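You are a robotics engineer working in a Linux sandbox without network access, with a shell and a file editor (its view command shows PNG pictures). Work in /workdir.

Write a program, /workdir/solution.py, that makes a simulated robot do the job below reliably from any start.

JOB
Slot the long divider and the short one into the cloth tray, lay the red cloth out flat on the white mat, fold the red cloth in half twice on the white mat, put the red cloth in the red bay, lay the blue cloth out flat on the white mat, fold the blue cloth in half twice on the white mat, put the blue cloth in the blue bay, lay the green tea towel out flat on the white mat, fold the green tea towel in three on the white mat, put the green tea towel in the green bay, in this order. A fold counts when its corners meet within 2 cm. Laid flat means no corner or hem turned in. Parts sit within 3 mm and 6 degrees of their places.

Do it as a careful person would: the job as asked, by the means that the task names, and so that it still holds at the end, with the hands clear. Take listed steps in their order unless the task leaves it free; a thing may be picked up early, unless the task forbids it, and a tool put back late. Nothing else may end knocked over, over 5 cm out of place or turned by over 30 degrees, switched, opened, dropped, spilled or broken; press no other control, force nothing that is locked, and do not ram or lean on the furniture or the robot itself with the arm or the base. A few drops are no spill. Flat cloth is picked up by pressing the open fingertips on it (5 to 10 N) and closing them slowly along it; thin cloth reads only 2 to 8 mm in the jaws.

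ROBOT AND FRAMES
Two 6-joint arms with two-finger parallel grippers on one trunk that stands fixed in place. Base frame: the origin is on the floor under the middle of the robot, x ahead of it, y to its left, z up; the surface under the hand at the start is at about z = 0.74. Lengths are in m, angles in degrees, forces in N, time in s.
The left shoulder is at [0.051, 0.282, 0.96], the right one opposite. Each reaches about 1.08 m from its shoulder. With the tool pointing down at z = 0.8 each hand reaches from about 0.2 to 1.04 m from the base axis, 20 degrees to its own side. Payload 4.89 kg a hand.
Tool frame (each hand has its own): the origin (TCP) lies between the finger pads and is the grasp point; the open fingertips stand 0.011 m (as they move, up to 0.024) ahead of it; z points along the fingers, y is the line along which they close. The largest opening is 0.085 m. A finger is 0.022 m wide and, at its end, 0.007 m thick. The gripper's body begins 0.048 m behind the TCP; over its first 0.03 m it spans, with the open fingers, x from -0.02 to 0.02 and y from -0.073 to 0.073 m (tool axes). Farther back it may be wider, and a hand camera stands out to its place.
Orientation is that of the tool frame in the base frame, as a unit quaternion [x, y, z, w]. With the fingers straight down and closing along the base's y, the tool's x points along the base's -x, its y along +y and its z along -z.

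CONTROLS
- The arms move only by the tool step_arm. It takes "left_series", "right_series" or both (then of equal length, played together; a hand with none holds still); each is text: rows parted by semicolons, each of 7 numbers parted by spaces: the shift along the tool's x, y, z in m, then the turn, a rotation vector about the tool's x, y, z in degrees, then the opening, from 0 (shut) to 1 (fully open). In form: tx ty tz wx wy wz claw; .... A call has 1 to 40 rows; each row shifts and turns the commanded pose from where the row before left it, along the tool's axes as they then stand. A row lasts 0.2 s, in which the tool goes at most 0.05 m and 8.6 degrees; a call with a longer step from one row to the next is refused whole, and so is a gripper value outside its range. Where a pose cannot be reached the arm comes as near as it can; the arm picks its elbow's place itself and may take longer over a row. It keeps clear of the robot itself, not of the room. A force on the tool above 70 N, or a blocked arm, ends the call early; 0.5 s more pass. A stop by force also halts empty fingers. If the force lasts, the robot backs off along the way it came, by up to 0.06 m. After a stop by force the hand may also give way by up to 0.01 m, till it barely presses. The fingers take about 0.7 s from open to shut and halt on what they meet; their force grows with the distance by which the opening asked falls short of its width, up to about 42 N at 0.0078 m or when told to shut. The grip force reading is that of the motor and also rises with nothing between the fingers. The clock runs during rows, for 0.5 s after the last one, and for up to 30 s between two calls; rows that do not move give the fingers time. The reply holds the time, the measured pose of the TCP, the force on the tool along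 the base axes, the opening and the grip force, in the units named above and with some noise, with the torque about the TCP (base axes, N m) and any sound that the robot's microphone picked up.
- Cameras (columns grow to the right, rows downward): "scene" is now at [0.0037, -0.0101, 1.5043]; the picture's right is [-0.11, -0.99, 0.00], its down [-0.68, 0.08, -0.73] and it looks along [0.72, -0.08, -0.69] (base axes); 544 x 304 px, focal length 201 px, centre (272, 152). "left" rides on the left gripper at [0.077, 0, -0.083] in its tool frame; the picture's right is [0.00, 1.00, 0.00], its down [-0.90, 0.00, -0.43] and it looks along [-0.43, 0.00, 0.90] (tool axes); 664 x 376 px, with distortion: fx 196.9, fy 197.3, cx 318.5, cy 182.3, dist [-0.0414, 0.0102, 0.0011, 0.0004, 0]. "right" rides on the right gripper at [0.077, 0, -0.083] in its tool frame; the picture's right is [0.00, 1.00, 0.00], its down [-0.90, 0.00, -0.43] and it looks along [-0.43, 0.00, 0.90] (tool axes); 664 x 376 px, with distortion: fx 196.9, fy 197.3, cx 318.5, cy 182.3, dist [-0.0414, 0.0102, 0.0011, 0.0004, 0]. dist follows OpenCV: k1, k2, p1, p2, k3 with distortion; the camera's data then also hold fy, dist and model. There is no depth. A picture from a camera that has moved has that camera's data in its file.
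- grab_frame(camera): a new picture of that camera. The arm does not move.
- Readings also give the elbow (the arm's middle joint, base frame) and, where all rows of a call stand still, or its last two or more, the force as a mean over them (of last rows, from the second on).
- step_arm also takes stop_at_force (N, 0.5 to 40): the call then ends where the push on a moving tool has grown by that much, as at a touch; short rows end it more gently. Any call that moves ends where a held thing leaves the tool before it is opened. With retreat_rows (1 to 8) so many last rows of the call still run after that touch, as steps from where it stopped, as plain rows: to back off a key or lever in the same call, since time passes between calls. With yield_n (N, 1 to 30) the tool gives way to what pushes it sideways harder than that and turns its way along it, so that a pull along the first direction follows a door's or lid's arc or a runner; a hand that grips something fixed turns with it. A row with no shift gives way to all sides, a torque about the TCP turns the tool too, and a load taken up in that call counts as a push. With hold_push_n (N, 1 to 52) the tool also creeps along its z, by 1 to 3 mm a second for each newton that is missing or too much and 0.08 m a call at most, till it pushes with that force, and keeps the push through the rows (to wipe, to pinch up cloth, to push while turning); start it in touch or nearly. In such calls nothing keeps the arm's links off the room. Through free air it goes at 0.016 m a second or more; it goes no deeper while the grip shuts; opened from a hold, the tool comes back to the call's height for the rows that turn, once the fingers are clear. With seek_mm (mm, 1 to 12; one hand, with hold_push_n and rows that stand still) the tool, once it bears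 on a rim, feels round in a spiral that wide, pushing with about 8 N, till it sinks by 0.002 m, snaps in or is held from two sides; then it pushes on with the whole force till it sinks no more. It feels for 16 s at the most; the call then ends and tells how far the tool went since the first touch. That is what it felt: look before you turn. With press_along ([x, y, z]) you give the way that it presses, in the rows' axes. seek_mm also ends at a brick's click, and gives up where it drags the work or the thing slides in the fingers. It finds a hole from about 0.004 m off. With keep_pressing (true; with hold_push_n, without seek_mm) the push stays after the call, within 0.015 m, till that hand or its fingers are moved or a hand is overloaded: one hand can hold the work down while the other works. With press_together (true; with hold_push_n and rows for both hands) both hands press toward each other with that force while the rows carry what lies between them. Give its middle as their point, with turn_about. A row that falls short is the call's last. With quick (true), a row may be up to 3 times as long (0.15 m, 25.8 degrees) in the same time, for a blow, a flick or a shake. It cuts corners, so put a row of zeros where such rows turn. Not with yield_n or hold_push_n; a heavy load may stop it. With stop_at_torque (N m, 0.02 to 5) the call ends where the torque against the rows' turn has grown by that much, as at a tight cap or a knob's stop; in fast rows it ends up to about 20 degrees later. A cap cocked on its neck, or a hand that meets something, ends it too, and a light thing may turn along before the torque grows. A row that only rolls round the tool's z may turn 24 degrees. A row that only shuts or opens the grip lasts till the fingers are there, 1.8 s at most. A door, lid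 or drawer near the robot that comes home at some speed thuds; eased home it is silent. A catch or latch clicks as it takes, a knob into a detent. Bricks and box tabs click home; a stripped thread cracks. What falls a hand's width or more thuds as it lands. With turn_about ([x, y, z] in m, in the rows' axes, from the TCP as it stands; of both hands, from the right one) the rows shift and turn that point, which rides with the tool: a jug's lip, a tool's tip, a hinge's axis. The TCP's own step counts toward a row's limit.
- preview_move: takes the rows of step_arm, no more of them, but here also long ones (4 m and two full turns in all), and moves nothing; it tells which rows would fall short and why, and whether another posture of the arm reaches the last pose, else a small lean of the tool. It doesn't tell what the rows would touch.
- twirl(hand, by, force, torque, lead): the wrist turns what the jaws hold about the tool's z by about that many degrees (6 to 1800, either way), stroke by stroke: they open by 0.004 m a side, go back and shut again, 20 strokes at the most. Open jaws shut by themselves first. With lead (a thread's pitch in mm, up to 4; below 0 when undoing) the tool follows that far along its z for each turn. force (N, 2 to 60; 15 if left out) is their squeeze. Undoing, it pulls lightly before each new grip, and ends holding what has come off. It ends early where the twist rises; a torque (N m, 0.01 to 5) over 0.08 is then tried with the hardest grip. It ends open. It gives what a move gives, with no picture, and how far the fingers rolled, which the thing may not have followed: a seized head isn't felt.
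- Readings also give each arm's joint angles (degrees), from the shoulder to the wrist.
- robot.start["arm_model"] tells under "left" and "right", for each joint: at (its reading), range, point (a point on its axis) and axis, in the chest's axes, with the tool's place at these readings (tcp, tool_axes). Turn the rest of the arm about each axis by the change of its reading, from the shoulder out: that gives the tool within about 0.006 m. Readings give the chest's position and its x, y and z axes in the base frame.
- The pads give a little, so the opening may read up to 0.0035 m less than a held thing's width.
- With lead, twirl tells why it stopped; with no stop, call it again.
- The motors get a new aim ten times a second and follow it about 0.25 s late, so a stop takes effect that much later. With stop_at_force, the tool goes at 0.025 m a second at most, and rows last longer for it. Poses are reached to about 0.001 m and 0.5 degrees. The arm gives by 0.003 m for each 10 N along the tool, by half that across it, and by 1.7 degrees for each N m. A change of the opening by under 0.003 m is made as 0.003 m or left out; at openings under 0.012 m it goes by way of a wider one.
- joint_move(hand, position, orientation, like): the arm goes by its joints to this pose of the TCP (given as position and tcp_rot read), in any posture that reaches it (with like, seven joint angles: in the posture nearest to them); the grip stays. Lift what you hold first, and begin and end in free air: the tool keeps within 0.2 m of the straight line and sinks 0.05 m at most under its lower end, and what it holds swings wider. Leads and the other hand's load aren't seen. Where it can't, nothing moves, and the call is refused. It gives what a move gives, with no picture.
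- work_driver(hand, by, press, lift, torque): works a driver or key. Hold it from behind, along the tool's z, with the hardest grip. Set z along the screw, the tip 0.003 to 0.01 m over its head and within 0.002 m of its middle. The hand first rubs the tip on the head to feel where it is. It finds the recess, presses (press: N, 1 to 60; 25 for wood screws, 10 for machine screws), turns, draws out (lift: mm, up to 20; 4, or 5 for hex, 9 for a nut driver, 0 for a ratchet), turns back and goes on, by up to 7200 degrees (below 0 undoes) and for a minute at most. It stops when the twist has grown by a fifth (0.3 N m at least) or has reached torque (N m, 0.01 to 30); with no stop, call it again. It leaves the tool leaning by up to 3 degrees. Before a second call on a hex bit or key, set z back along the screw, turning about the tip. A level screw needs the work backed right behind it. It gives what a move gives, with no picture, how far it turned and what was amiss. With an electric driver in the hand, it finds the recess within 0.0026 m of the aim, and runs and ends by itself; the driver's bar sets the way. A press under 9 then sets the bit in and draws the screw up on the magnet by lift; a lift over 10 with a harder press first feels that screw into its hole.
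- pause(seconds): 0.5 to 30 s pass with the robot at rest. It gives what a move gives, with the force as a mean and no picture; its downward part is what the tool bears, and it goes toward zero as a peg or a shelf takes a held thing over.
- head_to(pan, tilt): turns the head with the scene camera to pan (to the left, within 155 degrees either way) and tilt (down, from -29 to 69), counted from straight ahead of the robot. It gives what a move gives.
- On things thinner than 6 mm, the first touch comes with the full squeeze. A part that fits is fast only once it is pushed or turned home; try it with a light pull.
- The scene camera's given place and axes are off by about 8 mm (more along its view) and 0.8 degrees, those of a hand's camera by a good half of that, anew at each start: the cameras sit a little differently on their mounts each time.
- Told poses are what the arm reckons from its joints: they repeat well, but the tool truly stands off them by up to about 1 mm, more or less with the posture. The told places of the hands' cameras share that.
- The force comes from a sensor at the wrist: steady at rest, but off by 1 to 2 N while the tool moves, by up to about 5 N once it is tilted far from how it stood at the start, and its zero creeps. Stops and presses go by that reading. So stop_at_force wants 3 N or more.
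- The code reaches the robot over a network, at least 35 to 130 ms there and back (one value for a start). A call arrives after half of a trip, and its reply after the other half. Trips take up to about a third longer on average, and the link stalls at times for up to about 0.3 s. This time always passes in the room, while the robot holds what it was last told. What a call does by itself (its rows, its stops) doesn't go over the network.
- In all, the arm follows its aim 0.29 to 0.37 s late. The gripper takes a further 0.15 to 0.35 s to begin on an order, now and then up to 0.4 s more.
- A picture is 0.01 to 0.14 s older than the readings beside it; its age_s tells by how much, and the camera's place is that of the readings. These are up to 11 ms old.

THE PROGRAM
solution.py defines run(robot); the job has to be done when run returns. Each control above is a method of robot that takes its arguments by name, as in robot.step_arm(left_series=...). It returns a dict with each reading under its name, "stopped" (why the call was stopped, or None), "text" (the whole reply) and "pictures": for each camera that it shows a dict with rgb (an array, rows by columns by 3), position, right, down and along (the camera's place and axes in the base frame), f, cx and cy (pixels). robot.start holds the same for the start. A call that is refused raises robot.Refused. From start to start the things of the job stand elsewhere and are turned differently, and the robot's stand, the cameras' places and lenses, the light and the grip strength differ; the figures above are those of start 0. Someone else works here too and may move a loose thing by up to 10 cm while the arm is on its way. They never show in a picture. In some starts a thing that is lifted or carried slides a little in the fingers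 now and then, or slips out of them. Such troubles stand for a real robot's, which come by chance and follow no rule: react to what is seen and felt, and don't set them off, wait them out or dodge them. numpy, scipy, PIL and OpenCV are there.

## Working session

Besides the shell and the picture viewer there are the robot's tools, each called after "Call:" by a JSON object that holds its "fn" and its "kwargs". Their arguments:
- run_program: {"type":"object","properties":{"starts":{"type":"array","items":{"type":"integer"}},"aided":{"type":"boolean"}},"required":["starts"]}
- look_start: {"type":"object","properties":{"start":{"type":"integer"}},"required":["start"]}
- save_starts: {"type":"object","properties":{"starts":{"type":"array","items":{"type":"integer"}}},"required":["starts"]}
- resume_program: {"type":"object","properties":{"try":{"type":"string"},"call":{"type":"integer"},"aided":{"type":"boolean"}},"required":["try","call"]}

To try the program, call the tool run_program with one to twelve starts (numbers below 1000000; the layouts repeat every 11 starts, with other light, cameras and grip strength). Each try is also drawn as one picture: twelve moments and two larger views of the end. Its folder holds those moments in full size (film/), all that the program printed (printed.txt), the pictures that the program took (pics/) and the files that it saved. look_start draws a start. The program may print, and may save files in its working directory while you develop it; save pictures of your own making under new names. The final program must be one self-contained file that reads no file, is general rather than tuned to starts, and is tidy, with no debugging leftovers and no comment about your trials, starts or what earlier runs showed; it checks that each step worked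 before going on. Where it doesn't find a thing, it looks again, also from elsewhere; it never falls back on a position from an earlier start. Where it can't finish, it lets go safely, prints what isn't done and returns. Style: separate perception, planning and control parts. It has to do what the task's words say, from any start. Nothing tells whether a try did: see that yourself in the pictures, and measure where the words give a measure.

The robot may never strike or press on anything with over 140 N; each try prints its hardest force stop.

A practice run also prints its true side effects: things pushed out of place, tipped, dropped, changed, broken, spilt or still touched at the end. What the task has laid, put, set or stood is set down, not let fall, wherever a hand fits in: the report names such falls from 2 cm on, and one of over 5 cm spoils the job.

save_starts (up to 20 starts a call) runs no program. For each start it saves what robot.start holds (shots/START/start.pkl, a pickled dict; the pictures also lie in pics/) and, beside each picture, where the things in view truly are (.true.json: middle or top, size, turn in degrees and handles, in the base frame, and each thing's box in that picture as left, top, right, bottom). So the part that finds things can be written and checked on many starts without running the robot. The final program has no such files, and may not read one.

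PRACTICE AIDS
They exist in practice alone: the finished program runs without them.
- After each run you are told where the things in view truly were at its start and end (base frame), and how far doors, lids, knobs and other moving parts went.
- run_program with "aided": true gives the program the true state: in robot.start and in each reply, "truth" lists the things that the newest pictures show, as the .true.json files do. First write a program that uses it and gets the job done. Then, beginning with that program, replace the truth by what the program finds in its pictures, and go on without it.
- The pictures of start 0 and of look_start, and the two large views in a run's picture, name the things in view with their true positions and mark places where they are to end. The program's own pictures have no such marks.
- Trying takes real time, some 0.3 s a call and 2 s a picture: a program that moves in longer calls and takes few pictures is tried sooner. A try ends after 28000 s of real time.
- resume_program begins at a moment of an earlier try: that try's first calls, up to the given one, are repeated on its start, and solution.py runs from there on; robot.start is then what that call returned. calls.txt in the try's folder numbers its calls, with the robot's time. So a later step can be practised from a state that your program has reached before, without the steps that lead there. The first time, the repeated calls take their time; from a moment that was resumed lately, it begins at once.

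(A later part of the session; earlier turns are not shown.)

Call:
{"fn": "run_program", "kwargs": {"starts": [196,197,200,201,202,203,204,205,206,207,208,209], "aided": false}}

```text
start 196: the program ran to its end; ended at 3097 s after 1265 calls; force stops 0; side effects: none; picture: runs/053_start196/film.png
truly, at the start (base frame, m): long divider middle [0.978, -0.108, 0.771], turned -81.0 degrees; short divider middle [0.935, -0.114, 0.771], turned -81.0 degrees; red cloth middle [0.714, -0.136, 0.758], its own corners [[0.706, -0.046, 0.741], [0.668, -0.136, 0.743], [0.642, -0.228, 0.745], [0.762, -0.203, 0.755]], 32% lying open; white mat top [0.74, -0.38, 0.742], turned -90.0 degrees; red bay top [0.692, -0.67, 0.744], turned -90.0 degrees; blue cloth middle [0.808, -0.114, 0.756], its own corners [[0.84, -0.118, 0.742], [0.772, -0.189, 0.741], [0.868, -0.154, 0.746], [0.822, 0.001, 0.741]], 29% lying open; blue bay top [0.692, -0.83, 0.744], turned -90.0 degrees; green tea towel middle [0.708, 0.074, 0.757], its own corners [[0.766, 0.148, 0.751], [0.744, 0.071, 0.741], [0.687, -0.01, 0.745], [0.659, 0.114, 0.741]], 21% lying open; green bay top [0.851, -0.75, 0.744], turned -90.0 degrees; cloth tray middle [0.77, -0.75, 0.757], turned -90.0 degrees; red tape gun middle [0.764, 0.254, 0.769], turned 10.0 degrees
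truly, at the end (base frame, m): long divider middle [0.771, -0.75, 0.769], turned -90.0 degrees; short divider middle [0.689, -0.75, 0.769], turned 180.0 degrees; red cloth middle [0.69, -0.665, 0.749], its own corners [[0.631, -0.612, 0.747], [0.626, -0.608, 0.753], [0.628, -0.607, 0.755], [0.63, -0.615, 0.745]], 26% lying open; white mat top [0.74, -0.38, 0.742], turned -90.0 degrees; red bay top [0.689, -0.67, 0.744], turned -90.0 degrees; blue cloth middle [0.688, -0.822, 0.748], its own corners [[0.628, -0.762, 0.745], [0.635, -0.769, 0.756], [0.629, -0.766, 0.751], [0.628, -0.761, 0.75]], 27% lying open; blue bay top [0.689, -0.83, 0.744], turned -90.0 degrees; green tea towel middle [0.728, -0.342, 0.747], its own corners [[0.669, -0.456, 0.756], [0.703, -0.233, 0.756], [0.791, -0.23, 0.766], [0.767, -0.458, 0.77]], 33% lying open; green bay top [0.848, -0.75, 0.744], turned -90.0 degrees; divider stand middle [0.957, -0.111, 0.751], turned -81.0 degrees; cloth tray middle [0.766, -0.75, 0.757], turned -90.0 degrees
truly, parts that move: brown carton right bottom flap turns from 90 (shut) to 0 (open) degrees: -0 at the start, -0 to -0 on the way, -0 at the end; brown carton back bottom flap turns from 90 (shut) to 0 (open) degrees: 0 at the start, 0 to 0 on the way, 0 at the end; brown carton right wall turns from 90 (shut) to 0 (open) degrees: 2 at the start, 2 to 2 on the way, 2 at the end; brown carton back wall turns from 90 (shut) to 0 (open) degrees: 178 at the start, 178 to 178 on the way, 178 at the end; brown carton front bottom flap turns from 90 (shut) to 0 (open) degrees: 0 at the start, 0 to 0 on the way, 0 at the end; brown carton left bottom flap turns from 90 (shut) to 0 (open) degrees: 0 at the start, 0 to 0 on the way, 0 at the end; brown carton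 back top flap turns from 90 (shut) to 0 (open) degrees: 0 at the start, 0 to 0 on the way, 0 at the end; brown carton right top flap turns from 90 (shut) to 0 (open) degrees: -0 at the start, -0 to -0 on the way, -0 at the end

start 197: the program ran to its end; ended at 1148 s after 509 calls; force stops 0; side effects: none; picture: runs/053_start197/film.png
truly, at the start (base frame, m): long divider middle [1.098, 0.28, 0.765], turned -104.0 degrees; short divider middle [0.93, 0.21, 0.771], turned -93.0 degrees; red cloth middle [0.737, 0.203, 0.758], its own corners [[0.707, 0.264, 0.741], [0.702, 0.155, 0.751], [0.731, 0.088, 0.743], [0.716, 0.186, 0.781]], 25% lying open; white mat top [0.74, -0.08, 0.742], turned -90.0 degrees; red bay top [0.692, -0.37, 0.744], turned -90.0 degrees; blue cloth middle [0.834, 0.211, 0.757], its own corners [[0.847, 0.188, 0.741], [0.799, 0.135, 0.75], [0.886, 0.243, 0.766], [0.883, 0.247, 0.741]], 18% lying open; blue bay top [0.692, -0.53, 0.744], turned -90.0 degrees; green tea towel middle [0.708, 0.374, 0.757], its own corners [[0.766, 0.448, 0.751], [0.744, 0.371, 0.741], [0.687, 0.29, 0.745], [0.659, 0.414, 0.741]], 21% lying open; green bay top [0.851, -0.45, 0.744], turned -90.0 degrees; red tape gun middle [0.764, 0.554, 0.769], turned 10.0 degrees
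truly, at the end (base frame, m): long divider middle [0.774, -0.451, 0.769], turned -90.0 degrees; short divider middle [0.693, -0.45, 0.769], turned 0.0 degrees; red cloth middle [0.694, -0.368, 0.75], its own corners [[0.634, -0.317, 0.752], [0.631, -0.318, 0.751], [0.633, -0.304, 0.751], [0.638, -0.314, 0.753]], 27% lying open; white mat top [0.74, -0.08, 0.742], turned -90.0 degrees; red bay top [0.692, -0.37, 0.744], turned -90.0 degrees; blue cloth middle [0.693, -0.524, 0.75], its own corners [[0.63, -0.468, 0.752], [0.63, -0.472, 0.752], [0.628, -0.474, 0.757], [0.64, -0.474, 0.765]], 26% lying open; blue bay top [0.692, -0.53, 0.744], turned -90.0 degrees; green tea towel middle [0.852, -0.451, 0.748], its own corners [[0.896, -0.58, 0.755], [0.905, -0.339, 0.747], [0.794, -0.33, 0.751], [0.802, -0.575, 0.754]], 35% lying open; green bay top [0.851, -0.45, 0.744], turned -90.0 degrees; cloth tray middle [0.77, -0.45, 0.757], turned -90.0 degrees; red tape gun middle [0.764, 0.554, 0.769], turned 10.0 degrees
truly, parts that move: brown carton right wall turns from 90 (shut) to 0 (open) degrees: 2 at the start, 2 to 2 on the way, 2 at the end; brown carton right bottom flap turns from 90 (shut) to 0 (open) degrees: -0 at the start, -0 to -0 on the way, -0 at the end; brown carton back wall turns from 90 (shut) to 0 (open) degrees: 178 at the start, 178 to 178 on the way, 178 at the end; brown carton right top flap turns from 90 (shut) to 0 (open) degrees: -0 at the start, -0 to -0 on the way, -0 at the end; brown carton back bottom flap turns from 90 (shut) to 0 (open) degrees: 0 at the start, 0 to 0 on the way, 0 at the end; brown carton back top flap turns from 90 (shut) to 0 (open) degrees: 0 at the start, 0 to 0 on the way, 0 at the end

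start 200: the program ran to its end; ended at 1311 s after 573 calls; force stops 0; side effects: none; picture: runs/053_start200/film.png
truly, at the start (base frame, m): long divider middle [1.031, 0.042, 0.771], turned -63.0 degrees; short divider middle [0.992, 0.022, 0.771], turned -63.0 degrees; red cloth middle [0.696, 0.089, 0.758], its own corners [[0.679, 0.156, 0.741], [0.662, 0.058, 0.741], [0.71, -0.012, 0.743], [0.782, 0.037, 0.743]], 29% lying open; white mat top [0.74, -0.18, 0.742], turned -90.0 degrees; red bay top [0.692, -0.47, 0.744], turned -90.0 degrees; blue cloth middle [0.811, 0.104, 0.759], its own corners [[0.837, 0.093, 0.741], [0.747, 0.033, 0.741], [0.911, 0.165, 0.741], [0.812, 0.191, 0.741]], 33% lying open; blue bay top [0.692, -0.63, 0.744], turned -90.0 degrees; green tea towel middle [0.708, 0.274, 0.757], its own corners [[0.766, 0.348, 0.751], [0.744, 0.271, 0.741], [0.687, 0.19, 0.745], [0.659, 0.314, 0.741]], 21% lying open; green bay top [0.851, -0.55, 0.744], turned -90.0 degrees; cloth tray middle [0.77, -0.55, 0.757], turned -90.0 degrees
truly, at the end (base frame, m): long divider middle [0.774, -0.55, 0.769], turned -90.0 degrees; short divider middle [0.692, -0.55, 0.769], turned -180.0 degrees; red cloth middle [0.691, -0.465, 0.748], its own corners [[0.632, -0.409, 0.748], [0.638, -0.408, 0.751], [0.632, -0.407, 0.746], [0.63, -0.412, 0.747]], 26% lying open; white mat top [0.74, -0.18, 0.742], turned -90.0 degrees; red bay top [0.693, -0.47, 0.744], turned -90.0 degrees; blue cloth middle [0.694, -0.625, 0.749], its own corners [[0.634, -0.569, 0.751], [0.638, -0.567, 0.752], [0.635, -0.568, 0.745], [0.634, -0.571, 0.747]], 26% lying open; blue bay top [0.693, -0.63, 0.744], turned -90.0 degrees; green tea towel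 middle [0.856, -0.546, 0.748], its own corners [[0.808, -0.677, 0.754], [0.799, -0.439, 0.758], [0.905, -0.423, 0.756], [0.904, -0.667, 0.752]], 35% lying open; green bay top [0.852, -0.55, 0.744], turned -90.0 degrees; red tape gun middle [0.764, 0.454, 0.769], turned 10.0 degrees; brown carton right bottom flap middle [0.648, 0.65, 0.746], turned to -0.0 degrees (shut 90.0, open 0.0); cloth tray middle [0.77, -0.55, 0.757], turned -90.0 degrees; brown carton back bottom flap middle [0.644, 0.68, 0.753], turned to 0.0 degrees (shut 90.0, open 0.0)
truly, parts that move: brown carton right bottom flap turns from 90 (shut) to 0 (open) degrees: -0 at the start, -0 to -0 on the way, -0 at the end; brown carton back bottom flap turns from 90 (shut) to 0 (open) degrees: 0 at the start, 0 to 0 on the way, 0 at the end; brown carton right wall turns from 90 (shut) to 0 (open) degrees: 2 at the start, 2 to 2 on the way, 2 at the end; brown carton back wall turns from 90 (shut) to 0 (open) degrees: 178 at the start, 178 to 178 on the way, 178 at the end; brown carton right top flap turns from 90 (shut) to 0 (open) degrees: -0 at the start, -0 to -0 on the way, -0 at the end; brown carton back top flap turns from 90 (shut) to 0 (open) degrees: 0 at the start, 0 to 0 on the way, 0 at the end

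start 201: the program ran to its end; ended at 803 s after 348 calls; force stops 0; side effects: red cloth is still touched; picture: runs/053_start201/film.png
truly, at the start (base frame, m): long divider middle [1.009, 0.194, 0.771], turned -65.0 degrees; short divider middle [0.969, 0.175, 0.771], turned -65.0 degrees; red cloth middle [0.712, 0.169, 0.758], its own corners [[0.68, 0.255, 0.741], [0.686, 0.144, 0.749], [0.688, 0.086, 0.743], [0.794, 0.113, 0.741]], 29% lying open; white mat top [0.74, -0.08, 0.742], turned -90.0 degrees; red bay top [0.692, -0.37, 0.744], turned -90.0 degrees; blue cloth middle [0.818, 0.21, 0.755], its own corners [[0.849, 0.194, 0.741], [0.799, 0.12, 0.764], [0.832, 0.149, 0.747], [0.861, 0.31, 0.741]], 31% lying open; blue bay top [0.692, -0.53, 0.744], turned -90.0 degrees; green tea towel middle [0.708, 0.374, 0.757], its own corners [[0.766, 0.448, 0.751], [0.744, 0.371, 0.741], [0.687, 0.29, 0.745], [0.659, 0.414, 0.741]], 21% lying open; green bay top [0.851, -0.45, 0.744], turned -90.0 degrees; cloth tray middle [0.77, -0.45, 0.757], turned -90.0 degrees
truly, at the end (base frame, m): long divider middle [0.775, -0.449, 0.769], turned 90.0 degrees; short divider middle [0.694, -0.449, 0.769], turned -180.0 degrees; red cloth middle [0.603, -0.048, 0.746], its own corners [[0.552, 0.008, 0.761], [0.553, 0.0, 0.735], [0.543, 0.009, 0.741], [0.544, 0.004, 0.751]], 25% lying open; white mat top [0.74, -0.08, 0.742], turned -90.0 degrees; red bay top [0.693, -0.37, 0.744], turned -90.0 degrees; blue cloth middle [0.818, 0.21, 0.755], its own corners [[0.849, 0.194, 0.741], [0.799, 0.12, 0.764], [0.832, 0.149, 0.747], [0.861, 0.31, 0.741]], 31% lying open; blue bay top [0.693, -0.53, 0.744], turned -90.0 degrees; green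 tea towel middle [0.708, 0.374, 0.757], its own corners [[0.766, 0.448, 0.751], [0.744, 0.371, 0.741], [0.687, 0.29, 0.745], [0.659, 0.414, 0.741]], 21% lying open; green bay top [0.852, -0.45, 0.744], turned -90.0 degrees; red tape gun middle [0.764, 0.554, 0.769], turned 10.0 degrees

start 202: the program ran to its end; ended at 1820 s after 800 calls; force stops 0; side effects: none; picture: runs/053_start202/film.png
truly, at the start (base frame, m): long divider middle [0.964, 0.29, 0.765], turned -94.0 degrees; short divider middle [1.058, 0.19, 0.771], turned -108.0 degrees; red cloth middle [0.724, 0.211, 0.756], its own corners [[0.654, 0.31, 0.741], [0.669, 0.197, 0.744], [0.707, 0.13, 0.743], [0.776, 0.168, 0.741]], 29% lying open; white mat top [0.74, -0.03, 0.742], turned -90.0 degrees; red bay top [0.692, -0.32, 0.744], turned -90.0 degrees; blue cloth middle [0.834, 0.261, 0.757], its own corners [[0.847, 0.238, 0.741], [0.8, 0.185, 0.749], [0.885, 0.293, 0.766], [0.883, 0.297, 0.741]], 18% lying open; blue bay top [0.692, -0.48, 0.744], turned -90.0 degrees; green tea towel middle [0.668, 0.404, 0.755], its own corners [[0.723, 0.518, 0.741], [0.706, 0.408, 0.741], [0.713, 0.331, 0.745], [0.593, 0.381, 0.741]], 30% lying open; green bay top [0.851, -0.4, 0.744], turned -90.0 degrees; cloth tray middle [0.77, -0.4, 0.757], turned -90.0 degrees
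truly, at the end (base frame, m): long divider middle [0.774, -0.399, 0.769], turned 90.0 degrees; short divider middle [0.692, -0.399, 0.769], turned 0.0 degrees; red cloth middle [0.694, -0.317, 0.748], its own corners [[0.633, -0.258, 0.746], [0.634, -0.257, 0.745], [0.642, -0.256, 0.75], [0.632, -0.265, 0.753]], 26% lying open; white mat top [0.74, -0.03, 0.742], turned -90.0 degrees; red bay top [0.692, -0.319, 0.744], turned -90.0 degrees; blue cloth middle [0.694, -0.472, 0.749], its own corners [[0.633, -0.415, 0.749], [0.634, -0.422, 0.75], [0.637, -0.417, 0.757], [0.634, -0.414, 0.745]], 27% lying open; blue bay top [0.692, -0.479, 0.744], turned -90.0 degrees; green tea towel middle [0.853, -0.399, 0.749], its own corners [[0.902, -0.275, 0.753], [0.898, -0.514, 0.767], [0.802, -0.526, 0.761], [0.796, -0.285, 0.762]], 34% lying open; green bay top [0.851, -0.399, 0.744], turned -90.0 degrees; cloth tray middle [0.77, -0.399, 0.757], turned -90.0 degrees
truly, parts that move: brown carton right bottom flap turns from 90 (shut) to 0 (open) degrees: -0 at the start, -0 to -0 on the way, -0 at the end; brown carton right wall turns from 90 (shut) to 0 (open) degrees: 2 at the start, 2 to 2 on the way, 2 at the end; brown carton back bottom flap turns from 90 (shut) to 0 (open) degrees: 0 at the start, 0 to 0 on the way, 0 at the end; brown carton back wall turns from 90 (shut) to 0 (open) degrees: 178 at the start, 178 to 178 on the way, 178 at the end; brown carton right top flap turns from 90 (shut) to 0 (open) degrees: -0 at the start, -0 to -0 on the way, -0 at the end; brown carton back top flap turns from 90 (shut) to 0 (open) degrees: 0 at the start, 0 to 0 on the way, 0 at the end

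start 203: the program ran to its end; ended at 1668 s after 724 calls; force stops 0; side effects: green cloth is still touched; picture: runs/053_start203/film.png
truly, at the start (base frame, m): long divider middle [0.984, 0.158, 0.771], turned -92.0 degrees; short divider middle [0.94, 0.16, 0.771], turned -92.0 degrees; red cloth middle [0.719, 0.172, 0.759], its own corners [[0.639, 0.229, 0.741], [0.685, 0.151, 0.741], [0.685, 0.099, 0.743], [0.734, 0.131, 0.786]], 20% lying open; white mat top [0.74, -0.08, 0.742], turned -90.0 degrees; red bay top [0.692, -0.37, 0.744], turned -90.0 degrees; blue cloth middle [0.825, 0.197, 0.759], its own corners [[0.859, 0.17, 0.741], [0.796, 0.126, 0.741], [0.876, 0.153, 0.771], [0.856, 0.305, 0.741]], 31% lying open; blue bay top [0.692, -0.53, 0.744], turned -90.0 degrees; green tea towel middle [0.745, 0.355, 0.757], its own corners [[0.807, 0.461, 0.741], [0.788, 0.353, 0.741], [0.783, 0.287, 0.743], [0.66, 0.357, 0.741]], 28% lying open; green bay top [0.851, -0.45, 0.744], turned -90.0 degrees; cloth tray middle [0.77, -0.45, 0.757], turned -90.0 degrees
truly, at the end (base frame, m): long divider middle [0.775, -0.45, 0.769], turned 90.0 degrees; short divider middle [0.693, -0.45, 0.769], turned 180.0 degrees; red cloth middle [0.692, -0.367, 0.748], its own corners [[0.637, -0.308, 0.753], [0.631, -0.311, 0.751], [0.631, -0.31, 0.75], [0.632, -0.312, 0.747]], 25% lying open; white mat top [0.74, -0.08, 0.742], turned -90.0 degrees; red bay top [0.693, -0.37, 0.744], turned -90.0 degrees; blue cloth middle [0.693, -0.525, 0.749], its own corners [[0.634, -0.474, 0.762], [0.64, -0.477, 0.773], [0.629, -0.468, 0.747], [0.646, -0.482, 0.755]], 26% lying open; blue bay top [0.693, -0.53, 0.744], turned -90.0 degrees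; green tea towel middle [0.671, -0.05, 0.747], its own corners [[0.55, -0.009, 0.754], [0.793, -0.007, 0.76], [0.792, -0.101, 0.752], [0.556, -0.092, 0.764]], 33% lying open; green bay top [0.852, -0.45, 0.744], turned -90.0 degrees; red tape gun middle [0.764, 0.554, 0.769], turned 10.0 degrees

start 204: the program ran to its end; ended at 1100 s after 487 calls; force stops 0; side effects: none; picture: runs/053_start204/film.png
truly, at the start (base frame, m): long divider middle [1.056, -0.154, 0.765], turned 84.0 degrees; short divider middle [0.937, 0.006, 0.771], turned -97.0 degrees; red cloth middle [0.71, -0.022, 0.757], its own corners [[0.688, 0.043, 0.741], [0.663, -0.018, 0.741], [0.669, -0.131, 0.743], [0.793, -0.049, 0.747]], 33% lying open; white mat top [0.74, -0.28, 0.742], turned -90.0 degrees; red bay top [0.692, -0.57, 0.744], turned -90.0 degrees; blue cloth middle [0.834, 0.011, 0.757], its own corners [[0.847, -0.012, 0.741], [0.799, -0.065, 0.75], [0.886, 0.043, 0.766], [0.883, 0.047, 0.741]], 18% lying open; blue bay top [0.692, -0.73, 0.744], turned -90.0 degrees; green tea towel middle [0.674, 0.149, 0.757], its own corners [[0.725, 0.248, 0.741], [0.712, 0.147, 0.741], [0.717, 0.071, 0.746], [0.559, 0.171, 0.739]], 30% lying open; green bay top [0.851, -0.65, 0.744], turned -90.0 degrees; cloth tray middle [0.77, -0.65, 0.757], turned -90.0 degrees; red tape gun middle [0.764, 0.354, 0.769], turned 10.0 degrees
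truly, at the end (base frame, m): long divider middle [0.774, -0.651, 0.769], turned 90.0 degrees; short divider middle [0.693, -0.651, 0.769], turned 0.0 degrees; red cloth middle [0.713, 0.003, 0.746], its own corners [[0.745, 0.162, 0.764], [0.764, -0.007, 0.741], [0.62, -0.14, 0.754], [0.764, -0.05, 0.741]], 48% lying open; white mat top [0.74, -0.28, 0.742], turned -90.0 degrees; red bay top [0.692, -0.57, 0.744], turned -90.0 degrees; blue cloth middle [0.644, 0.111, 0.759], its own corners [[0.651, 0.09, 0.741], [0.697, 0.073, 0.756], [0.664, 0.197, 0.742], [0.715, 0.137, 0.743]], 21% lying open; blue bay top [0.692, -0.73, 0.744], turned -90.0 degrees; green tea towel middle [0.744, 0.182, 0.758], its own corners [[0.726, 0.108, 0.743], [0.745, 0.194, 0.743], [0.719, 0.129, 0.799], [0.769, 0.238, 0.746]], 19% lying open; brown carton right bottom flap middle [0.648, 0.55, 0.746], turned to -0.0 degrees (shut 90.0, open 0.0); brown carton back bottom flap middle [0.644, 0.58, 0.753], turned to 0.0 degrees (shut 90.0, open 0.0); red tape gun middle [0.764, 0.354, 0.769], turned 10.0 degrees; brown carton right wall middle [0.73, 0.55, 0.746], turned to 2.0 degrees (shut 90.0, open 0.0); brown carton back wall middle [0.73, 0.58, 0.753], turned to 178.0 degrees (shut 90.0, open 0.0)
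truly, parts that move: brown carton right bottom flap turns from 90 (shut) to 0 (open) degrees: -0 at the start, -0 to -0 on the way, -0 at the end; brown carton back bottom flap turns from 90 (shut) to 0 (open) degrees: 0 at the start, 0 to 0 on the way, 0 at the end; brown carton right wall turns from 90 (shut) to 0 (open) degrees: 2 at the start, 2 to 2 on the way, 2 at the end; brown carton back wall turns from 90 (shut) to 0 (open) degrees: 178 at the start, 178 to 178 on the way, 178 at the end; brown carton right top flap turns from 90 (shut) to 0 (open) degrees: -0 at the start, -0 to -0 on the way, -0 at the end; brown carton back top flap turns from 90 (shut) to 0 (open) degrees: 0 at the start, 0 to 0 on the way, 0 at the end
Stopped because the red cloth is caught in another cloth and does not come free. Not done: lay out, fold and stow the red cloth; lay out, fold and stow the blue cloth; lay out, fold and stow the green tea towel.

start 205: the program ran to its end; ended at 1947 s after 870 calls; force stops 0; side effects: none; picture: runs/053_start205/film.png
truly, at the start (base frame, m): long divider middle [1.073, 0.195, 0.765], turned 78.0 degrees; short divider middle [0.93, 0.202, 0.771], turned -92.0 degrees; red cloth middle [0.732, 0.199, 0.759], its own corners [[0.698, 0.301, 0.741], [0.682, 0.187, 0.745], [0.708, 0.09, 0.743], [0.753, 0.208, 0.795]], 26% lying open; white mat top [0.74, -0.08, 0.742], turned -90.0 degrees; red bay top [0.692, -0.37, 0.744], turned -90.0 degrees; blue cloth middle [0.834, 0.211, 0.757], its own corners [[0.847, 0.188, 0.741], [0.799, 0.135, 0.75], [0.885, 0.243, 0.766], [0.883, 0.247, 0.741]], 18% lying open; blue bay top [0.692, -0.53, 0.744], turned -90.0 degrees; green tea towel middle [0.708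, 0.374, 0.757], its own corners [[0.766, 0.448, 0.751], [0.744, 0.371, 0.741], [0.686, 0.29, 0.748], [0.659, 0.414, 0.741]], 21% lying open; green bay top [0.851, -0.45, 0.744], turned -90.0 degrees; cloth tray middle [0.77, -0.45, 0.757], turned -90.0 degrees; red tape gun middle [0.764, 0.554, 0.769], turned 10.0 degrees
truly, at the end (base frame, m): long divider middle [0.775, -0.45, 0.769], turned -90.0 degrees; short divider middle [0.693, -0.45, 0.769], turned 180.0 degrees; red cloth middle [0.695, -0.365, 0.75], its own corners [[0.637, -0.304, 0.745], [0.641, -0.306, 0.752], [0.633, -0.308, 0.748], [0.637, -0.312, 0.747]], 27% lying open; white mat top [0.74, -0.08, 0.742], turned -90.0 degrees; red bay top [0.693, -0.37, 0.744], turned -90.0 degrees; blue cloth middle [0.695, -0.523, 0.749], its own corners [[0.633, -0.468, 0.756], [0.639, -0.47, 0.761], [0.636, -0.467, 0.745], [0.637, -0.463, 0.752]], 26% lying open; blue bay top [0.693, -0.53, 0.744], turned -90.0 degrees; green tea towel middle [0.856, -0.45, 0.748], its own corners [[0.797, -0.336, 0.758], [0.813, -0.578, 0.745], [0.902, -0.573, 0.748], [0.9, -0.329, 0.746]], 36% lying open; green bay top [0.852, -0.45, 0.744], turned -90.0 degrees; cloth tray middle [0.771, -0.45, 0.757], turned -90.0 degrees; red tape gun middle [0.764, 0.554, 0.769], turned 10.0 degrees
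truly, parts that move: brown carton right wall turns from 90 (shut) to 0 (open) degrees: 2 at the start, 2 to 2 on the way, 2 at the end; brown carton right bottom flap turns from 90 (shut) to 0 (open) degrees: -0 at the start, -0 to -0 on the way, -0 at the end; brown carton back wall turns from 90 (shut) to 0 (open) degrees: 178 at the start, 178 to 178 on the way, 178 at the end; brown carton right top flap turns from 90 (shut) to 0 (open) degrees: -0 at the start, -0 to -0 on the way, -0 at the end; brown carton back bottom flap turns from 90 (shut) to 0 (open) degrees: 0 at the start, 0 to 0 on the way, 0 at the end; brown carton back top flap turns from 90 (shut) to 0 (open) degrees: 0 at the start, 0 to 0 on the way, 0 at the end

start 206: the program ran to its end; ended at 2386 s after 1024 calls; force stops 0; side effects: none; picture: runs/053_start206/film.png
truly, at the start (base frame, m): long divider middle [1.109, 0.263, 0.765], turned -86.0 degrees; short divider middle [0.933, 0.28, 0.771], turned -90.0 degrees; red cloth middle [0.724, 0.215, 0.757], its own corners [[0.718, 0.293, 0.741], [0.666, 0.246, 0.746], [0.695, 0.102, 0.743], [0.747, 0.192, 0.786]], 32% lying open; white mat top [0.74, -0.03, 0.742], turned -90.0 degrees; red bay top [0.692, -0.32, 0.744], turned -90.0 degrees; blue cloth middle [0.834, 0.261, 0.757], its own corners [[0.847, 0.238, 0.741], [0.799, 0.185, 0.75], [0.886, 0.293, 0.766], [0.883, 0.297, 0.741]], 18% lying open; blue bay top [0.692, -0.48, 0.744], turned -90.0 degrees; green tea towel middle [0.651, 0.398, 0.754], its own corners [[0.726, 0.495, 0.741], [0.696, 0.396, 0.741], [0.686, 0.339, 0.741], [0.591, 0.402, 0.741]], 31% lying open; green bay top [0.851, -0.4, 0.744], turned -90.0 degrees; red tape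 gun middle [0.764, 0.604, 0.769], turned 10.0 degrees; cloth tray middle [0.77, -0.4, 0.757], turned -90.0 degrees; divider stand middle [0.955, 0.28, 0.751], turned -90.0 degrees; brown carton right bottom flap middle [0.648, 0.8, 0.746], turned to -0.0 degrees (shut 90.0, open 0.0); brown carton right wall middle [0.73, 0.8, 0.746], turned to 2.0 degrees (shut 90.0, open 0.0); brown carton back bottom flap middle [0.644, 0.83, 0.753], turned to 0.0 degrees (shut 90.0, open 0.0); brown carton right top flap middle [0.812, 0.8, 0.746], turned to -0.0 degrees (shut 90.0, open 0.0)
truly, at the end (base frame, m): long divider middle [0.774, -0.4, 0.769], turned 90.0 degrees; short divider middle [0.692, -0.4, 0.769], turned 0.0 degrees; red cloth middle [0.694, -0.317, 0.749], its own corners [[0.63, -0.262, 0.753], [0.633, -0.264, 0.755], [0.647, -0.253, 0.746], [0.643, -0.258, 0.754]], 27% lying open; white mat top [0.74, -0.03, 0.742], turned -90.0 degrees; red bay top [0.693, -0.32, 0.744], turned -90.0 degrees; blue cloth middle [0.692, -0.475, 0.75], its own corners [[0.647, -0.423, 0.748], [0.636, -0.418, 0.754], [0.636, -0.422, 0.764], [0.632, -0.416, 0.745]], 25% lying open; blue bay top [0.693, -0.48, 0.744], turned -90.0 degrees; green tea towel middle [0.856, -0.401, 0.749], its own corners [[0.887, -0.278, 0.759], [0.897, -0.517, 0.766], [0.807, -0.528, 0.752], [0.797, -0.282, 0.762]], 33% lying open; green bay top [0.852, -0.4, 0.744], turned -90.0 degrees; cloth tray middle [0.77, -0.4, 0.757], turned -90.0 degrees
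truly, parts that move: brown carton right bottom flap turns from 90 (shut) to 0 (open) degrees: -0 at the start, -0 to -0 on the way, -0 at the end; brown carton right wall turns from 90 (shut) to 0 (open) degrees: 2 at the start, 2 to 2 on the way, 2 at the end; brown carton back bottom flap turns from 90 (shut) to 0 (open) degrees: 0 at the start, 0 to 0 on the way, 0 at the end; brown carton right top flap turns from 90 (shut) to 0 (open) degrees: -0 at the start, -0 to -0 on the way, -0 at the end; brown carton back wall turns from 90 (shut) to 0 (open) degrees: 178 at the start, 178 to 178 on the way, 178 at the end

start 207: the program ran to its end; ended at 2287 s after 905 calls; force stops 0; side effects: none; picture: runs/053_start207/film.png
truly, at the start (base frame, m): long divider middle [0.978, -0.108, 0.771], turned -81.0 degrees; short divider middle [0.935, -0.114, 0.771], turned -81.0 degrees; red cloth middle [0.714, -0.136, 0.758], its own corners [[0.706, -0.046, 0.741], [0.668, -0.136, 0.743], [0.642, -0.228, 0.745], [0.762, -0.203, 0.755]], 32% lying open; white mat top [0.74, -0.38, 0.742], turned -90.0 degrees; red bay top [0.692, -0.67, 0.744], turned -90.0 degrees; blue cloth middle [0.808, -0.114, 0.756], its own corners [[0.84, -0.118, 0.742], [0.772, -0.189, 0.741], [0.868, -0.154, 0.746], [0.822, 0.001, 0.741]], 29% lying open; blue bay top [0.692, -0.83, 0.744], turned -90.0 degrees; green tea towel middle [0.708, 0.074, 0.757], its own corners [[0.766, 0.148, 0.751], [0.744, 0.071, 0.741], [0.687, -0.01, 0.745], [0.659, 0.114, 0.741]], 21% lying open; red tape gun middle [0.764, 0.254, 0.769], turned 10.0 degrees; divider stand middle [0.957, -0.111, 0.751], turned -81.0 degrees
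truly, at the end (base frame, m): long divider middle [0.775, -0.75, 0.769], turned -90.0 degrees; short divider middle [0.693, -0.75, 0.769], turned 0.0 degrees; red cloth middle [0.698, -0.668, 0.749], its own corners [[0.643, -0.613, 0.748], [0.632, -0.612, 0.747], [0.63, -0.617, 0.756], [0.647, -0.612, 0.747]], 27% lying open; white mat top [0.74, -0.38, 0.742], turned -90.0 degrees; red bay top [0.694, -0.671, 0.744], turned -90.0 degrees; blue cloth middle [0.693, -0.825, 0.749], its own corners [[0.633, -0.767, 0.751], [0.631, -0.773, 0.752], [0.636, -0.769, 0.758], [0.633, -0.768, 0.745]], 27% lying open; blue bay top [0.694, -0.831, 0.744], turned -90.0 degrees; green tea towel middle [0.859, -0.745, 0.75], its own corners [[0.908, -0.624, 0.753], [0.901, -0.848, 0.757], [0.81, -0.875, 0.766], [0.793, -0.632, 0.749]], 34% lying open; green bay top [0.853, -0.751, 0.744], turned -90.0 degrees; brown carton right bottom flap middle [0.648, 0.45, 0.746], turned to -0.0 degrees (shut 90.0, open 0.0); brown carton back bottom flap middle [0.644, 0.48, 0.753], turned to 0.0 degrees (shut 90.0, open 0.0); brown carton right wall middle [0.73, 0.45, 0.746], turned to 2.0 degrees (shut 90.0, open 0.0); brown carton back wall middle [0.73, 0.48, 0.753], turned to 178.0 degrees (shut 90.0, open 0.0); red tape gun middle [0.764, 0.254, 0.769], turned 10.0 degrees; brown carton front bottom flap middle [0.644, 0.62, 0.744], turned to 0.0 degrees (shut 90.0, open 0.0); brown carton left bottom flap middle [0.648, 0.65, 0.75], turned to 0.0 degrees (shut 90.0, open 0.0)
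truly, parts that move: brown carton right bottom flap turns from 90 (shut) to 0 (open) degrees: -0 at the start, -0 to -0 on the way, -0 at the end; brown carton back bottom flap turns from 90 (shut) to 0 (open) degrees: 0 at the start, 0 to 0 on the way, 0 at the end; brown carton right wall turns from 90 (shut) to 0 (open) degrees: 2 at the start, 2 to 2 on the way, 2 at the end; brown carton back wall turns from 90 (shut) to 0 (open) degrees: 178 at the start, 178 to 178 on the way, 178 at the end; brown carton front bottom flap turns from 90 (shut) to 0 (open) degrees: 0 at the start, 0 to 0 on the way, 0 at the end; brown carton left bottom flap turns from 90 (shut) to 0 (open) degrees: 0 at the start, 0 to 0 on the way, 0 at the end; brown carton right top flap turns from 90 (shut) to 0 (open) degrees: -0 at the start, -0 to -0 on the way, -0 at the end; brown carton back top flap turns from 90 (shut) to 0 (open) degrees: 0 at the start, 0 to 0 on the way, 0 at the end

start 208: the program ran to its end; ended at 2073 s after 928 calls; force stops 0; side effects: none; picture: runs/053_start208/film.png
truly, at the start (base frame, m): long divider middle [1.098, 0.28, 0.765], turned -104.0 degrees; short divider middle [0.93, 0.21, 0.771], turned -93.0 degrees; red cloth middle [0.737, 0.203, 0.758], its own corners [[0.707, 0.264, 0.741], [0.702, 0.155, 0.751], [0.731, 0.088, 0.743], [0.716, 0.186, 0.781]], 25% lying open; white mat top [0.74, -0.08, 0.742], turned -90.0 degrees; red bay top [0.692, -0.37, 0.744], turned -90.0 degrees; blue cloth middle [0.834, 0.211, 0.757], its own corners [[0.847, 0.188, 0.741], [0.799, 0.135, 0.75], [0.886, 0.243, 0.766], [0.883, 0.247, 0.741]], 18% lying open; blue bay top [0.692, -0.53, 0.744], turned -90.0 degrees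; green tea towel middle [0.708, 0.374, 0.757], its own corners [[0.766, 0.448, 0.751], [0.744, 0.371, 0.741], [0.687, 0.29, 0.745], [0.659, 0.414, 0.741]], 21% lying open; green bay top [0.851, -0.45, 0.744], turned -90.0 degrees; cloth tray middle [0.77, -0.45, 0.757], turned -90.0 degrees
truly, at the end (base frame, m): long divider middle [0.776, -0.451, 0.769], turned -90.0 degrees; short divider middle [0.693, -0.451, 0.769], turned 0.0 degrees; red cloth middle [0.69, -0.369, 0.75], its own corners [[0.633, -0.311, 0.755], [0.647, -0.31, 0.771], [0.634, -0.31, 0.753], [0.631, -0.312, 0.754]], 26% lying open; white mat top [0.74, -0.08, 0.742], turned -90.0 degrees; red bay top [0.694, -0.371, 0.744], turned -90.0 degrees; blue cloth middle [0.696, -0.527, 0.75], its own corners [[0.648, -0.485, 0.75], [0.636, -0.471, 0.753], [0.625, -0.475, 0.749], [0.641, -0.479, 0.753]], 26% lying open; blue bay top [0.694, -0.531, 0.744], turned -90.0 degrees; green tea towel middle [0.855, -0.452, 0.747], its own corners [[0.813, -0.582, 0.753], [0.798, -0.339, 0.758], [0.904, -0.329, 0.758], [0.898, -0.577, 0.752]], 36% lying open; green bay top [0.853, -0.451, 0.744], turned -90.0 degrees; cloth tray middle [0.771, -0.451, 0.757], turned -90.0 degrees; red tape gun middle [0.764, 0.554, 0.769], turned 10.0 degrees
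truly, parts that move: brown carton right wall turns from 90 (shut) to 0 (open) degrees: 2 at the start, 2 to 2 on the way, 2 at the end; brown carton back wall turns from 90 (shut) to 0 (open) degrees: 178 at the start, 178 to 178 on the way, 178 at the end; brown carton back top flap turns from 90 (shut) to 0 (open) degrees: 0 at the start, 0 to 0 on the way, 0 at the end; brown carton back bottom flap turns from 90 (shut) to 0 (open) degrees: 0 at the start, 0 to 0 on the way, 0 at the end; brown carton right top flap turns from 90 (shut) to 0 (open) degrees: -0 at the start, -0 to -0 on the way, -0 at the end; brown carton right bottom flap turns from 90 (shut) to 0 (open) degrees: -0 at the start, -0 to -0 on the way, -0 at the end

start 209: the program ran to its end; ended at 1867 s after 832 calls; force stops 0; side effects: none; picture: runs/053_start209/film.png
truly, at the start (base frame, m): long divider middle [1.071, 0.129, 0.765], turned 50.0 degrees; short divider middle [0.936, 0.209, 0.771], turned -85.0 degrees; red cloth middle [0.74, 0.204, 0.755], its own corners [[0.727, 0.285, 0.741], [0.707, 0.188, 0.753], [0.7, 0.096, 0.743], [0.718, 0.15, 0.743]], 27% lying open; white mat top [0.74, -0.08, 0.742], turned -90.0 degrees; red bay top [0.692, -0.37, 0.744], turned -90.0 degrees; blue cloth middle [0.834, 0.211, 0.757], its own corners [[0.847, 0.188, 0.741], [0.799, 0.135, 0.75], [0.886, 0.243, 0.766], [0.883, 0.247, 0.741]], 18% lying open; blue bay top [0.692, -0.53, 0.744], turned -90.0 degrees; green tea towel middle [0.708, 0.374, 0.757], its own corners [[0.766, 0.448, 0.751], [0.744, 0.371, 0.741], [0.687, 0.29, 0.745], [0.659, 0.414, 0.741]], 21% lying open; green bay top [0.851, -0.45, 0.744], turned -90.0 degrees; cloth tray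 middle [0.77, -0.45, 0.757], turned -90.0 degrees
truly, at the end (base frame, m): long divider middle [0.774, -0.45, 0.769], turned -90.0 degrees; short divider middle [0.692, -0.45, 0.769], turned 0.0 degrees; red cloth middle [0.694, -0.367, 0.749], its own corners [[0.63, -0.312, 0.749], [0.63, -0.317, 0.747], [0.631, -0.314, 0.746], [0.639, -0.31, 0.753]], 26% lying open; white mat top [0.74, -0.08, 0.742], turned -90.0 degrees; red bay top [0.693, -0.37, 0.744], turned -90.0 degrees; blue cloth middle [0.693, -0.525, 0.749], its own corners [[0.633, -0.473, 0.749], [0.629, -0.474, 0.745], [0.628, -0.473, 0.747], [0.64, -0.483, 0.749]], 26% lying open; blue bay top [0.693, -0.53, 0.744], turned -90.0 degrees; green tea towel middle [0.858, -0.451, 0.749], its own corners [[0.892, -0.577, 0.758], [0.894, -0.333, 0.763], [0.802, -0.333, 0.76], [0.821, -0.578, 0.752]], 34% lying open; green bay top [0.852, -0.45, 0.744], turned -90.0 degrees; cloth tray middle [0.77, -0.45, 0.757], turned -90.0 degrees; red tape gun middle [0.764, 0.554, 0.769], turned 10.0 degrees
truly, parts that move: brown carton right wall turns from 90 (shut) to 0 (open) degrees: 2 at the start, 2 to 2 on the way, 2 at the end; brown carton right bottom flap turns from 90 (shut) to 0 (open) degrees: -0 at the start, -0 to -0 on the way, -0 at the end; brown carton right top flap turns from 90 (shut) to 0 (open) degrees: -0 at the start, -0 to -0 on the way, -0 at the end; brown carton back wall turns from 90 (shut) to 0 (open) degrees: 178 at the start, 178 to 178 on the way, 178 at the end; brown carton back bottom flap turns from 90 (shut) to 0 (open) degrees: 0 at the start, 0 to 0 on the way, 0 at the end; brown carton back top flap turns from 90 (shut) to 0 (open) degrees: 0 at the start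, 0 to 0 on the way, 0 at the end
```

```bash
cd /workdir; for s in 196 201 203; do echo "== $s"; tail -22 runs/053_start$s/log.txt | cut -c1-220; done; for f in runs/053_start*/log.txt; do echo $f $(grep -E "DONE|^real" $f | awk '{print $NF}') SB $(grep -c SETBACK $f); done
```

```text
== 196
  File "solution.py", line 2950, in g
    r=f(self,*a,**k)
  File "solution.py", line 2858, in put_away
    self.stow(cloth, self.fold(cloth, self.spread(cloth)))
                     ~~~~~~~~~^^^^^^^^^^^^^^^^^^^^^^^^^^^
  File "solution.py", line 2807, in fold
    outline, shape = self.fold_once(cloth, outline, shape, fold), fold.shape
                     ~~~~~~~~~~~~~~^^^^^^^^^^^^^^^^^^^^^^^^^^^^^
  File "solution.py", line 2950, in g
    r=f(self,*a,**k)
  File "solution.py", line 2795, in fold_once
    outline = self.draw_in(cloth, self.find(cloth, fold.shape.layers), before)
                                  ~~~~~~~~~^^^^^^^^^^^^^^^^^^^^^^^^^^
  File "solution.py", line 2951, in g
    if after: after(self,r,*a,**k)
              ~~~~~^^^^^^^^^^^^^^^
  File "solution.py", line 2987, in _found
    if time.time()-_T0>CAP[0]: raise TimeUp
                               ^^^^^^^^^^^^
<run_path>.TimeUp

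real 6628.7226638793945
== 201
  File "solution.py", line 2950, in g
    r=f(self,*a,**k)
  File "solution.py", line 2858, in put_away
    self.stow(cloth, self.fold(cloth, self.spread(cloth)))
    ~~~~~~~~~^^^^^^^^^^^^^^^^^^^^^^^^^^^^^^^^^^^^^^^^^^^^^
  File "solution.py", line 2950, in g
    r=f(self,*a,**k)
  File "solution.py", line 2840, in stow
    if self.work.take_end(move, shape.layers, self.leeway + 0.0015 * attempt):
       ~~~~~~~~~~~~~~~~~~^^^^^^^^^^^^^^^^^^^^^^^^^^^^^^^^^^^^^^^^^^^^^^^^^^^^
  File "solution.py", line 2594, in take_end
    thin = layers > 1 and any(self.holding([side], most=READINGS[layers][0]) for side in sides)
                          ~~~^^^^^^^^^^^^^^^^^^^^^^^^^^^^^^^^^^^^^^^^^^^^^^^^^^^^^^^^^^^^^^^^^^
  File "solution.py", line 2594, in <genexpr>
    thin = layers > 1 and any(self.holding([side], most=READINGS[layers][0]) for side in sides)
                              ~~~~~~~~~~~~^^^^^^^^^^^^^^^^^^^^^^^^^^^^^^^^^^
  File "solution.py", line 2951, in g
    if after: after(self,r,*a,**k)
              ~~~~~^^^^^^^^^^^^^^^
TypeError: _holding() got an unexpected keyword argument 'most'

real 2226.789513349533
== 203
  File "solution.py", line 2950, in g
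    r=f(self,*a,**k)
  File "solution.py", line 2858, in put_away
    self.stow(cloth, self.fold(cloth, self.spread(cloth)))
    ~~~~~~~~~^^^^^^^^^^^^^^^^^^^^^^^^^^^^^^^^^^^^^^^^^^^^^
  File "solution.py", line 2950, in g
    r=f(self,*a,**k)
  File "solution.py", line 2840, in stow
    if self.work.take_end(move, shape.layers, self.leeway + 0.0015 * attempt):
       ~~~~~~~~~~~~~~~~~~^^^^^^^^^^^^^^^^^^^^^^^^^^^^^^^^^^^^^^^^^^^^^^^^^^^^
  File "solution.py", line 2594, in take_end
    thin = layers > 1 and any(self.holding([side], most=READINGS[layers][0]) for side in sides)
                          ~~~^^^^^^^^^^^^^^^^^^^^^^^^^^^^^^^^^^^^^^^^^^^^^^^^^^^^^^^^^^^^^^^^^^
  File "solution.py", line 2594, in <genexpr>
    thin = layers > 1 and any(self.holding([side], most=READINGS[layers][0]) for side in sides)
                              ~~~~~~~~~~~~^^^^^^^^^^^^^^^^^^^^^^^^^^^^^^^^^^
  File "solution.py", line 2951, in g
    if after: after(self,r,*a,**k)
              ~~~~~^^^^^^^^^^^^^^^
TypeError: _holding() got an unexpected keyword argument 'most'

real 4159.428062200546
runs/053_start196/log.txt T290 T478 T2734 T4678 6628.7226638793945 SB 0
runs/053_start197/log.txt T268 T474 T1429 T2277 T3132 3135.4519662857056 SB 0
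runs/053_start200/log.txt T262 T441 T1451 T2441 T3410 3412.3935058116913 SB 0
runs/053_start201/log.txt T265 T442 2226.789513349533 SB 0
runs/053_start202/log.txt T440 T646 T1816 T4009 T4832 4837.1879625320435 SB 1
runs/053_start203/log.txt T284 T659 T1721 T2709 4159.428062200546 SB 1
runs/053_start204/log.txt T347 T527 3971.492249250412 SB 1
runs/053_start205/log.txt T311 T612 T1487 T3990 T5075 5076.882411003113 SB 3
runs/053_start206/log.txt T309 T635 T2535 T4695 T6072 6074.915953874588 SB 2
runs/053_start207/log.txt T326 T558 T1601 T3969 T6302 6305.069507598877 SB 0
runs/053_start208/log.txt T529 T799 T1963 T4594 T5246 5249.34375500679 SB 6
runs/053_start209/log.txt T357 T578 T1713 T3782 T4865 4867.93043422699 SB 1
```

```bash
cd /workdir; grep -n "SETBACK" runs/053_start*/log.txt | cut -c10-150
```

```text
start202/log.txt:97:  SETBACK the long divider does not find its slots
start203/log.txt:173:  SETBACK the short divider does not find its slots
start204/log.txt:589:  SETBACK the red cloth is caught in another cloth and does not come free
start205/log.txt:106:  SETBACK the left hand does not hold the short divider
start205/log.txt:131:  SETBACK the right hand does not hold the short divider
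start205/log.txt:634:  SETBACK a fold of the blue cloth went amiss
start206/log.txt:106:  SETBACK the left hand does not hold the short divider
start206/log.txt:750:  SETBACK a fold of the blue cloth went amiss
start208/log.txt:97:  SETBACK the long divider does not find its slots
start208/log.txt:665:  SETBACK the blue cloth did not come to lie folded in its bay
start208/log.txt:691:  SETBACK the blue cloth was not found
start208/log.txt:717:  SETBACK the blue cloth was not found
start208/log.txt:743:  SETBACK the blue cloth was not found
start208/log.txt:771:  SETBACK the blue cloth was not found
start209/log.txt:666:  SETBACK a fold of the blue cloth went amiss
```

```bash
cd /workdir; cat > /tmp/fin.py <<'E'
import re,sys,glob,numpy as np,json,os
for path in sorted(glob.glob(f'/workdir/runs/{sys.argv[1]}_start*')): print(path,[f for f in os.listdir(path) if not re.match(r'[gd]\d',f)]); break
E
python3 /tmp/fin.py 053; awk '/DONE red/{f=1} f' runs/053_start208/log.txt | grep -E "^  " | sed -n '/PRESENT/,$p' | tail -95 | head -75 | cut -c1-190
```

```text
/workdir/runs/053_start196 ['events.pkl', 'log.txt', 'film', 'calls.txt', 'solution.py', 'printed.txt', 'pics', 'film.png']
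  VIEW blue None 0.84 at [-76, 5] box [246, 228] n 71 -90  T3920
  PLAN slide ['right'] 0 [663, -77]
  VIEW blue None 0.83 at [-77, 5] box [245, 227] n 70 -90  T3945
  PRESENTED [[-15, 129], [-17, -121], [210, -73], [208, 104]]
  PLAN edge {'l': (17, -32), 'r': (20, -1)} end {'l': (array([0.856, 0.039, 0.779]), 36, -121), 'r': (array([ 0.85 , -0.187,  0.777]), 20, 179)}
  SCOOP 1 [2.3, 2.3] ok
  VIEW blue None 0.93 at [15, -3] box [251, 237] n 35 88  T4038
  PLAN over -1 [('c', 112, 18), ('c', -138, 17)] 0.0s
  PRESENT -1 (0.004,)
  PLAN slide ['right'] -180 [666, -83]
  VIEW blue None 0.91 at [-74, -5] box [246, 234] n 32 -90  T4074
  PLAN slide ['right'] -3 [666, -84]
  VIEW blue None 0.90 at [-74, -5] box [246, 232] n 29 -90  T4101
  PRESENTED [[-20, 118], [-18, -129], [215, -115], [206, 111]]
  PLAN edge {'l': (10, -14), 'r': (20, 1)} end {'l': (array([0.847, 0.032, 0.778]), 21, -133), 'r': (array([ 0.849, -0.186,  0.777]), 20, -179)}
  SCOOP 1 [1.6, 1.6] ok
  VIEW blue None 0.98 at [5, -1] box [249, 247] n 28 90  T4202
  PLAN overhang -89 [('c', 113, 10), ('c', -98, 14)] 0.0s
  PLAN slide ['right'] -89 [764, -83]
  VIEW blue None 0.97 at [0, -5] box [248, 243] n 19 6  T4234
  FLAT blue 7 []
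  PRESENT 96 (0.0, 0.0)
  PLAN slide ['right'] 84 [673, -80]
  VIEW blue None 0.95 at [-61, 2] box [249, 244] n 37 86  T4262
  PLAN slide ['right'] 5 [673, -78]
  VIEW blue None 0.95 at [-64, 2] box [250, 244] n 41 88  T4287
  PRESENTED [[-13, 117], [-25, -100], [218, -128], [224, 123]]
  PLAN edge {'l': (13, -34), 'r': (15, -3)} end {'l': (array([0.799, 0.02 , 0.779]), 41, -134), 'r': (array([ 0.783, -0.174,  0.777]), 35, 177)}
  SCOOP 1 [1.6, 1.6] ok
  DRIFT [[-5, -1], [0, 2]] true 
  FOLLOW [[-5, 1], [0, 1]]
  VIEW blue None 0.47 at [-4, -1] box [248, 121] n 23 89  T4364
  PRESENT -90 (0.0, 0.0)
  PLAN slide ['right'] -90 [671, -50]
  VIEW blue None 0.46 at [-66, 28] box [248, 119] n 26 0  T4394
  PRESENTED [[-20, 77], [-22, -30], [226, -27], [221, 86]]
  PLAN edge {'l': (10, -14), 'r': (19, 17)} end {'l': (array([ 0.787, -0.009,  0.779]), 29, -146), 'r': (array([ 0.791, -0.092,  0.779]), 33, 153)}
  SCOOP 2 [2.3, 4.0] ok
  DRIFT [[-6, -4], [-5, -1]] true 
  FOLLOW [[-6, -2], [-5, -2]]
  VIEW blue None 0.24 at [12, 37] box [124, 121] n 20 80  T4467
  PRESENT 0 (0.0,)
  PLAN slide ['right'] -169 [603, -43]
  VIEW blue None 0.24 at [-132, 39] box [123, 123] n 22 3  T4511
  PRESENTED [[-29, 94], [-22, -18], [98, -22], [94, 103]]
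  PLAN edge {'r': (10, -14)} end {'r': (array([ 0.648, -0.499,  0.782]), 33, -28)}
  SCOOP 4 [4.3] ok
  BAY blue True at [1, 3] box [135, 128] 4 area 1.07  tray err None
  DONE blue 18 T4594
  VIEW green None 0.19 at [-38, 452] box [176, 132] n 88 10  T4602
  PLAN lift c 1.15 d90 s-6 cost 0.55 span 0 pitch [0] {} stale 0 [] 0.1s
    pinch corner {'l': 2.3} 
  VIEW green None 0.35 at [-3, 57] box [319, 145] n 132 75  T4681
  PLAN lift h 0.42 d0 s-23 cost 0.11 span 175 pitch [0, 0] {} stale 0 [] 0.2s
    pinch hem {'r': 2.9, 'l': 2.0} 
    stretch [175, 178, 325] {'l': 2.0, 'r': 2.9}
  VIEW green None 0.90 at [7, 21] box [331, 243] n 29 -7  T4750
  PLAN shift -83 [('h', -7, 10), ('c', 113, 27)] 0.4s
  PLAN slide ['left', 'right'] -83 [739, -80]
  VIEW green None 0.89 at [1, 2] box [328, 244] n 41 -88  T4772
  PLAN over -178 [('c', -102, 16), ('c', -83, 28), ('c', 51, 29)] 0.0s
  PRESENT -178 (0.004,)
  PLAN slide ['left', 'right'] -2 [670, -77]
  VIEW green None 0.89 at [-69, 1] box [328, 246] n 42 90  T4794
  PRESENTED [[-19, 163], [-22, -166], [223, -150], [217, 151]]
  PLAN edge {'l': (17, -31), 'r': (14, -15)} end {'l': (array([0.853, 0.079, 0.779]), 38, -126), 'r': (array([ 0.847, -0.22 ,  0.779]), 25, -142)}
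  SCOOP 1 [1.6, 1.6] ok
  VIEW green None 1.00 at [-4, -12] box [346, 248] n 23 -90  T4879
  FLAT green 5 []
  PRESENT 90 (0.0, 0.0)
  PLAN slide ['left', 'right'] 90 [725, -38]
  VIEW green None 0.98 at [-14, 44] box [345, 246] n 28 -1  T4908
  PRESENTED [[-16, 167], [-13, -78], [322, -80], [327, 158]]
  PLAN edge {'l': (10, -1), 'r': (24, 16)} end {'l': (array([0.776, 0.066, 0.777]), 25, 179), 'r': (array([ 0.78 , -0.15 ,  0.779]), 38, 154)}
  SCOOP 1 [1.6, 1.6] ok
```

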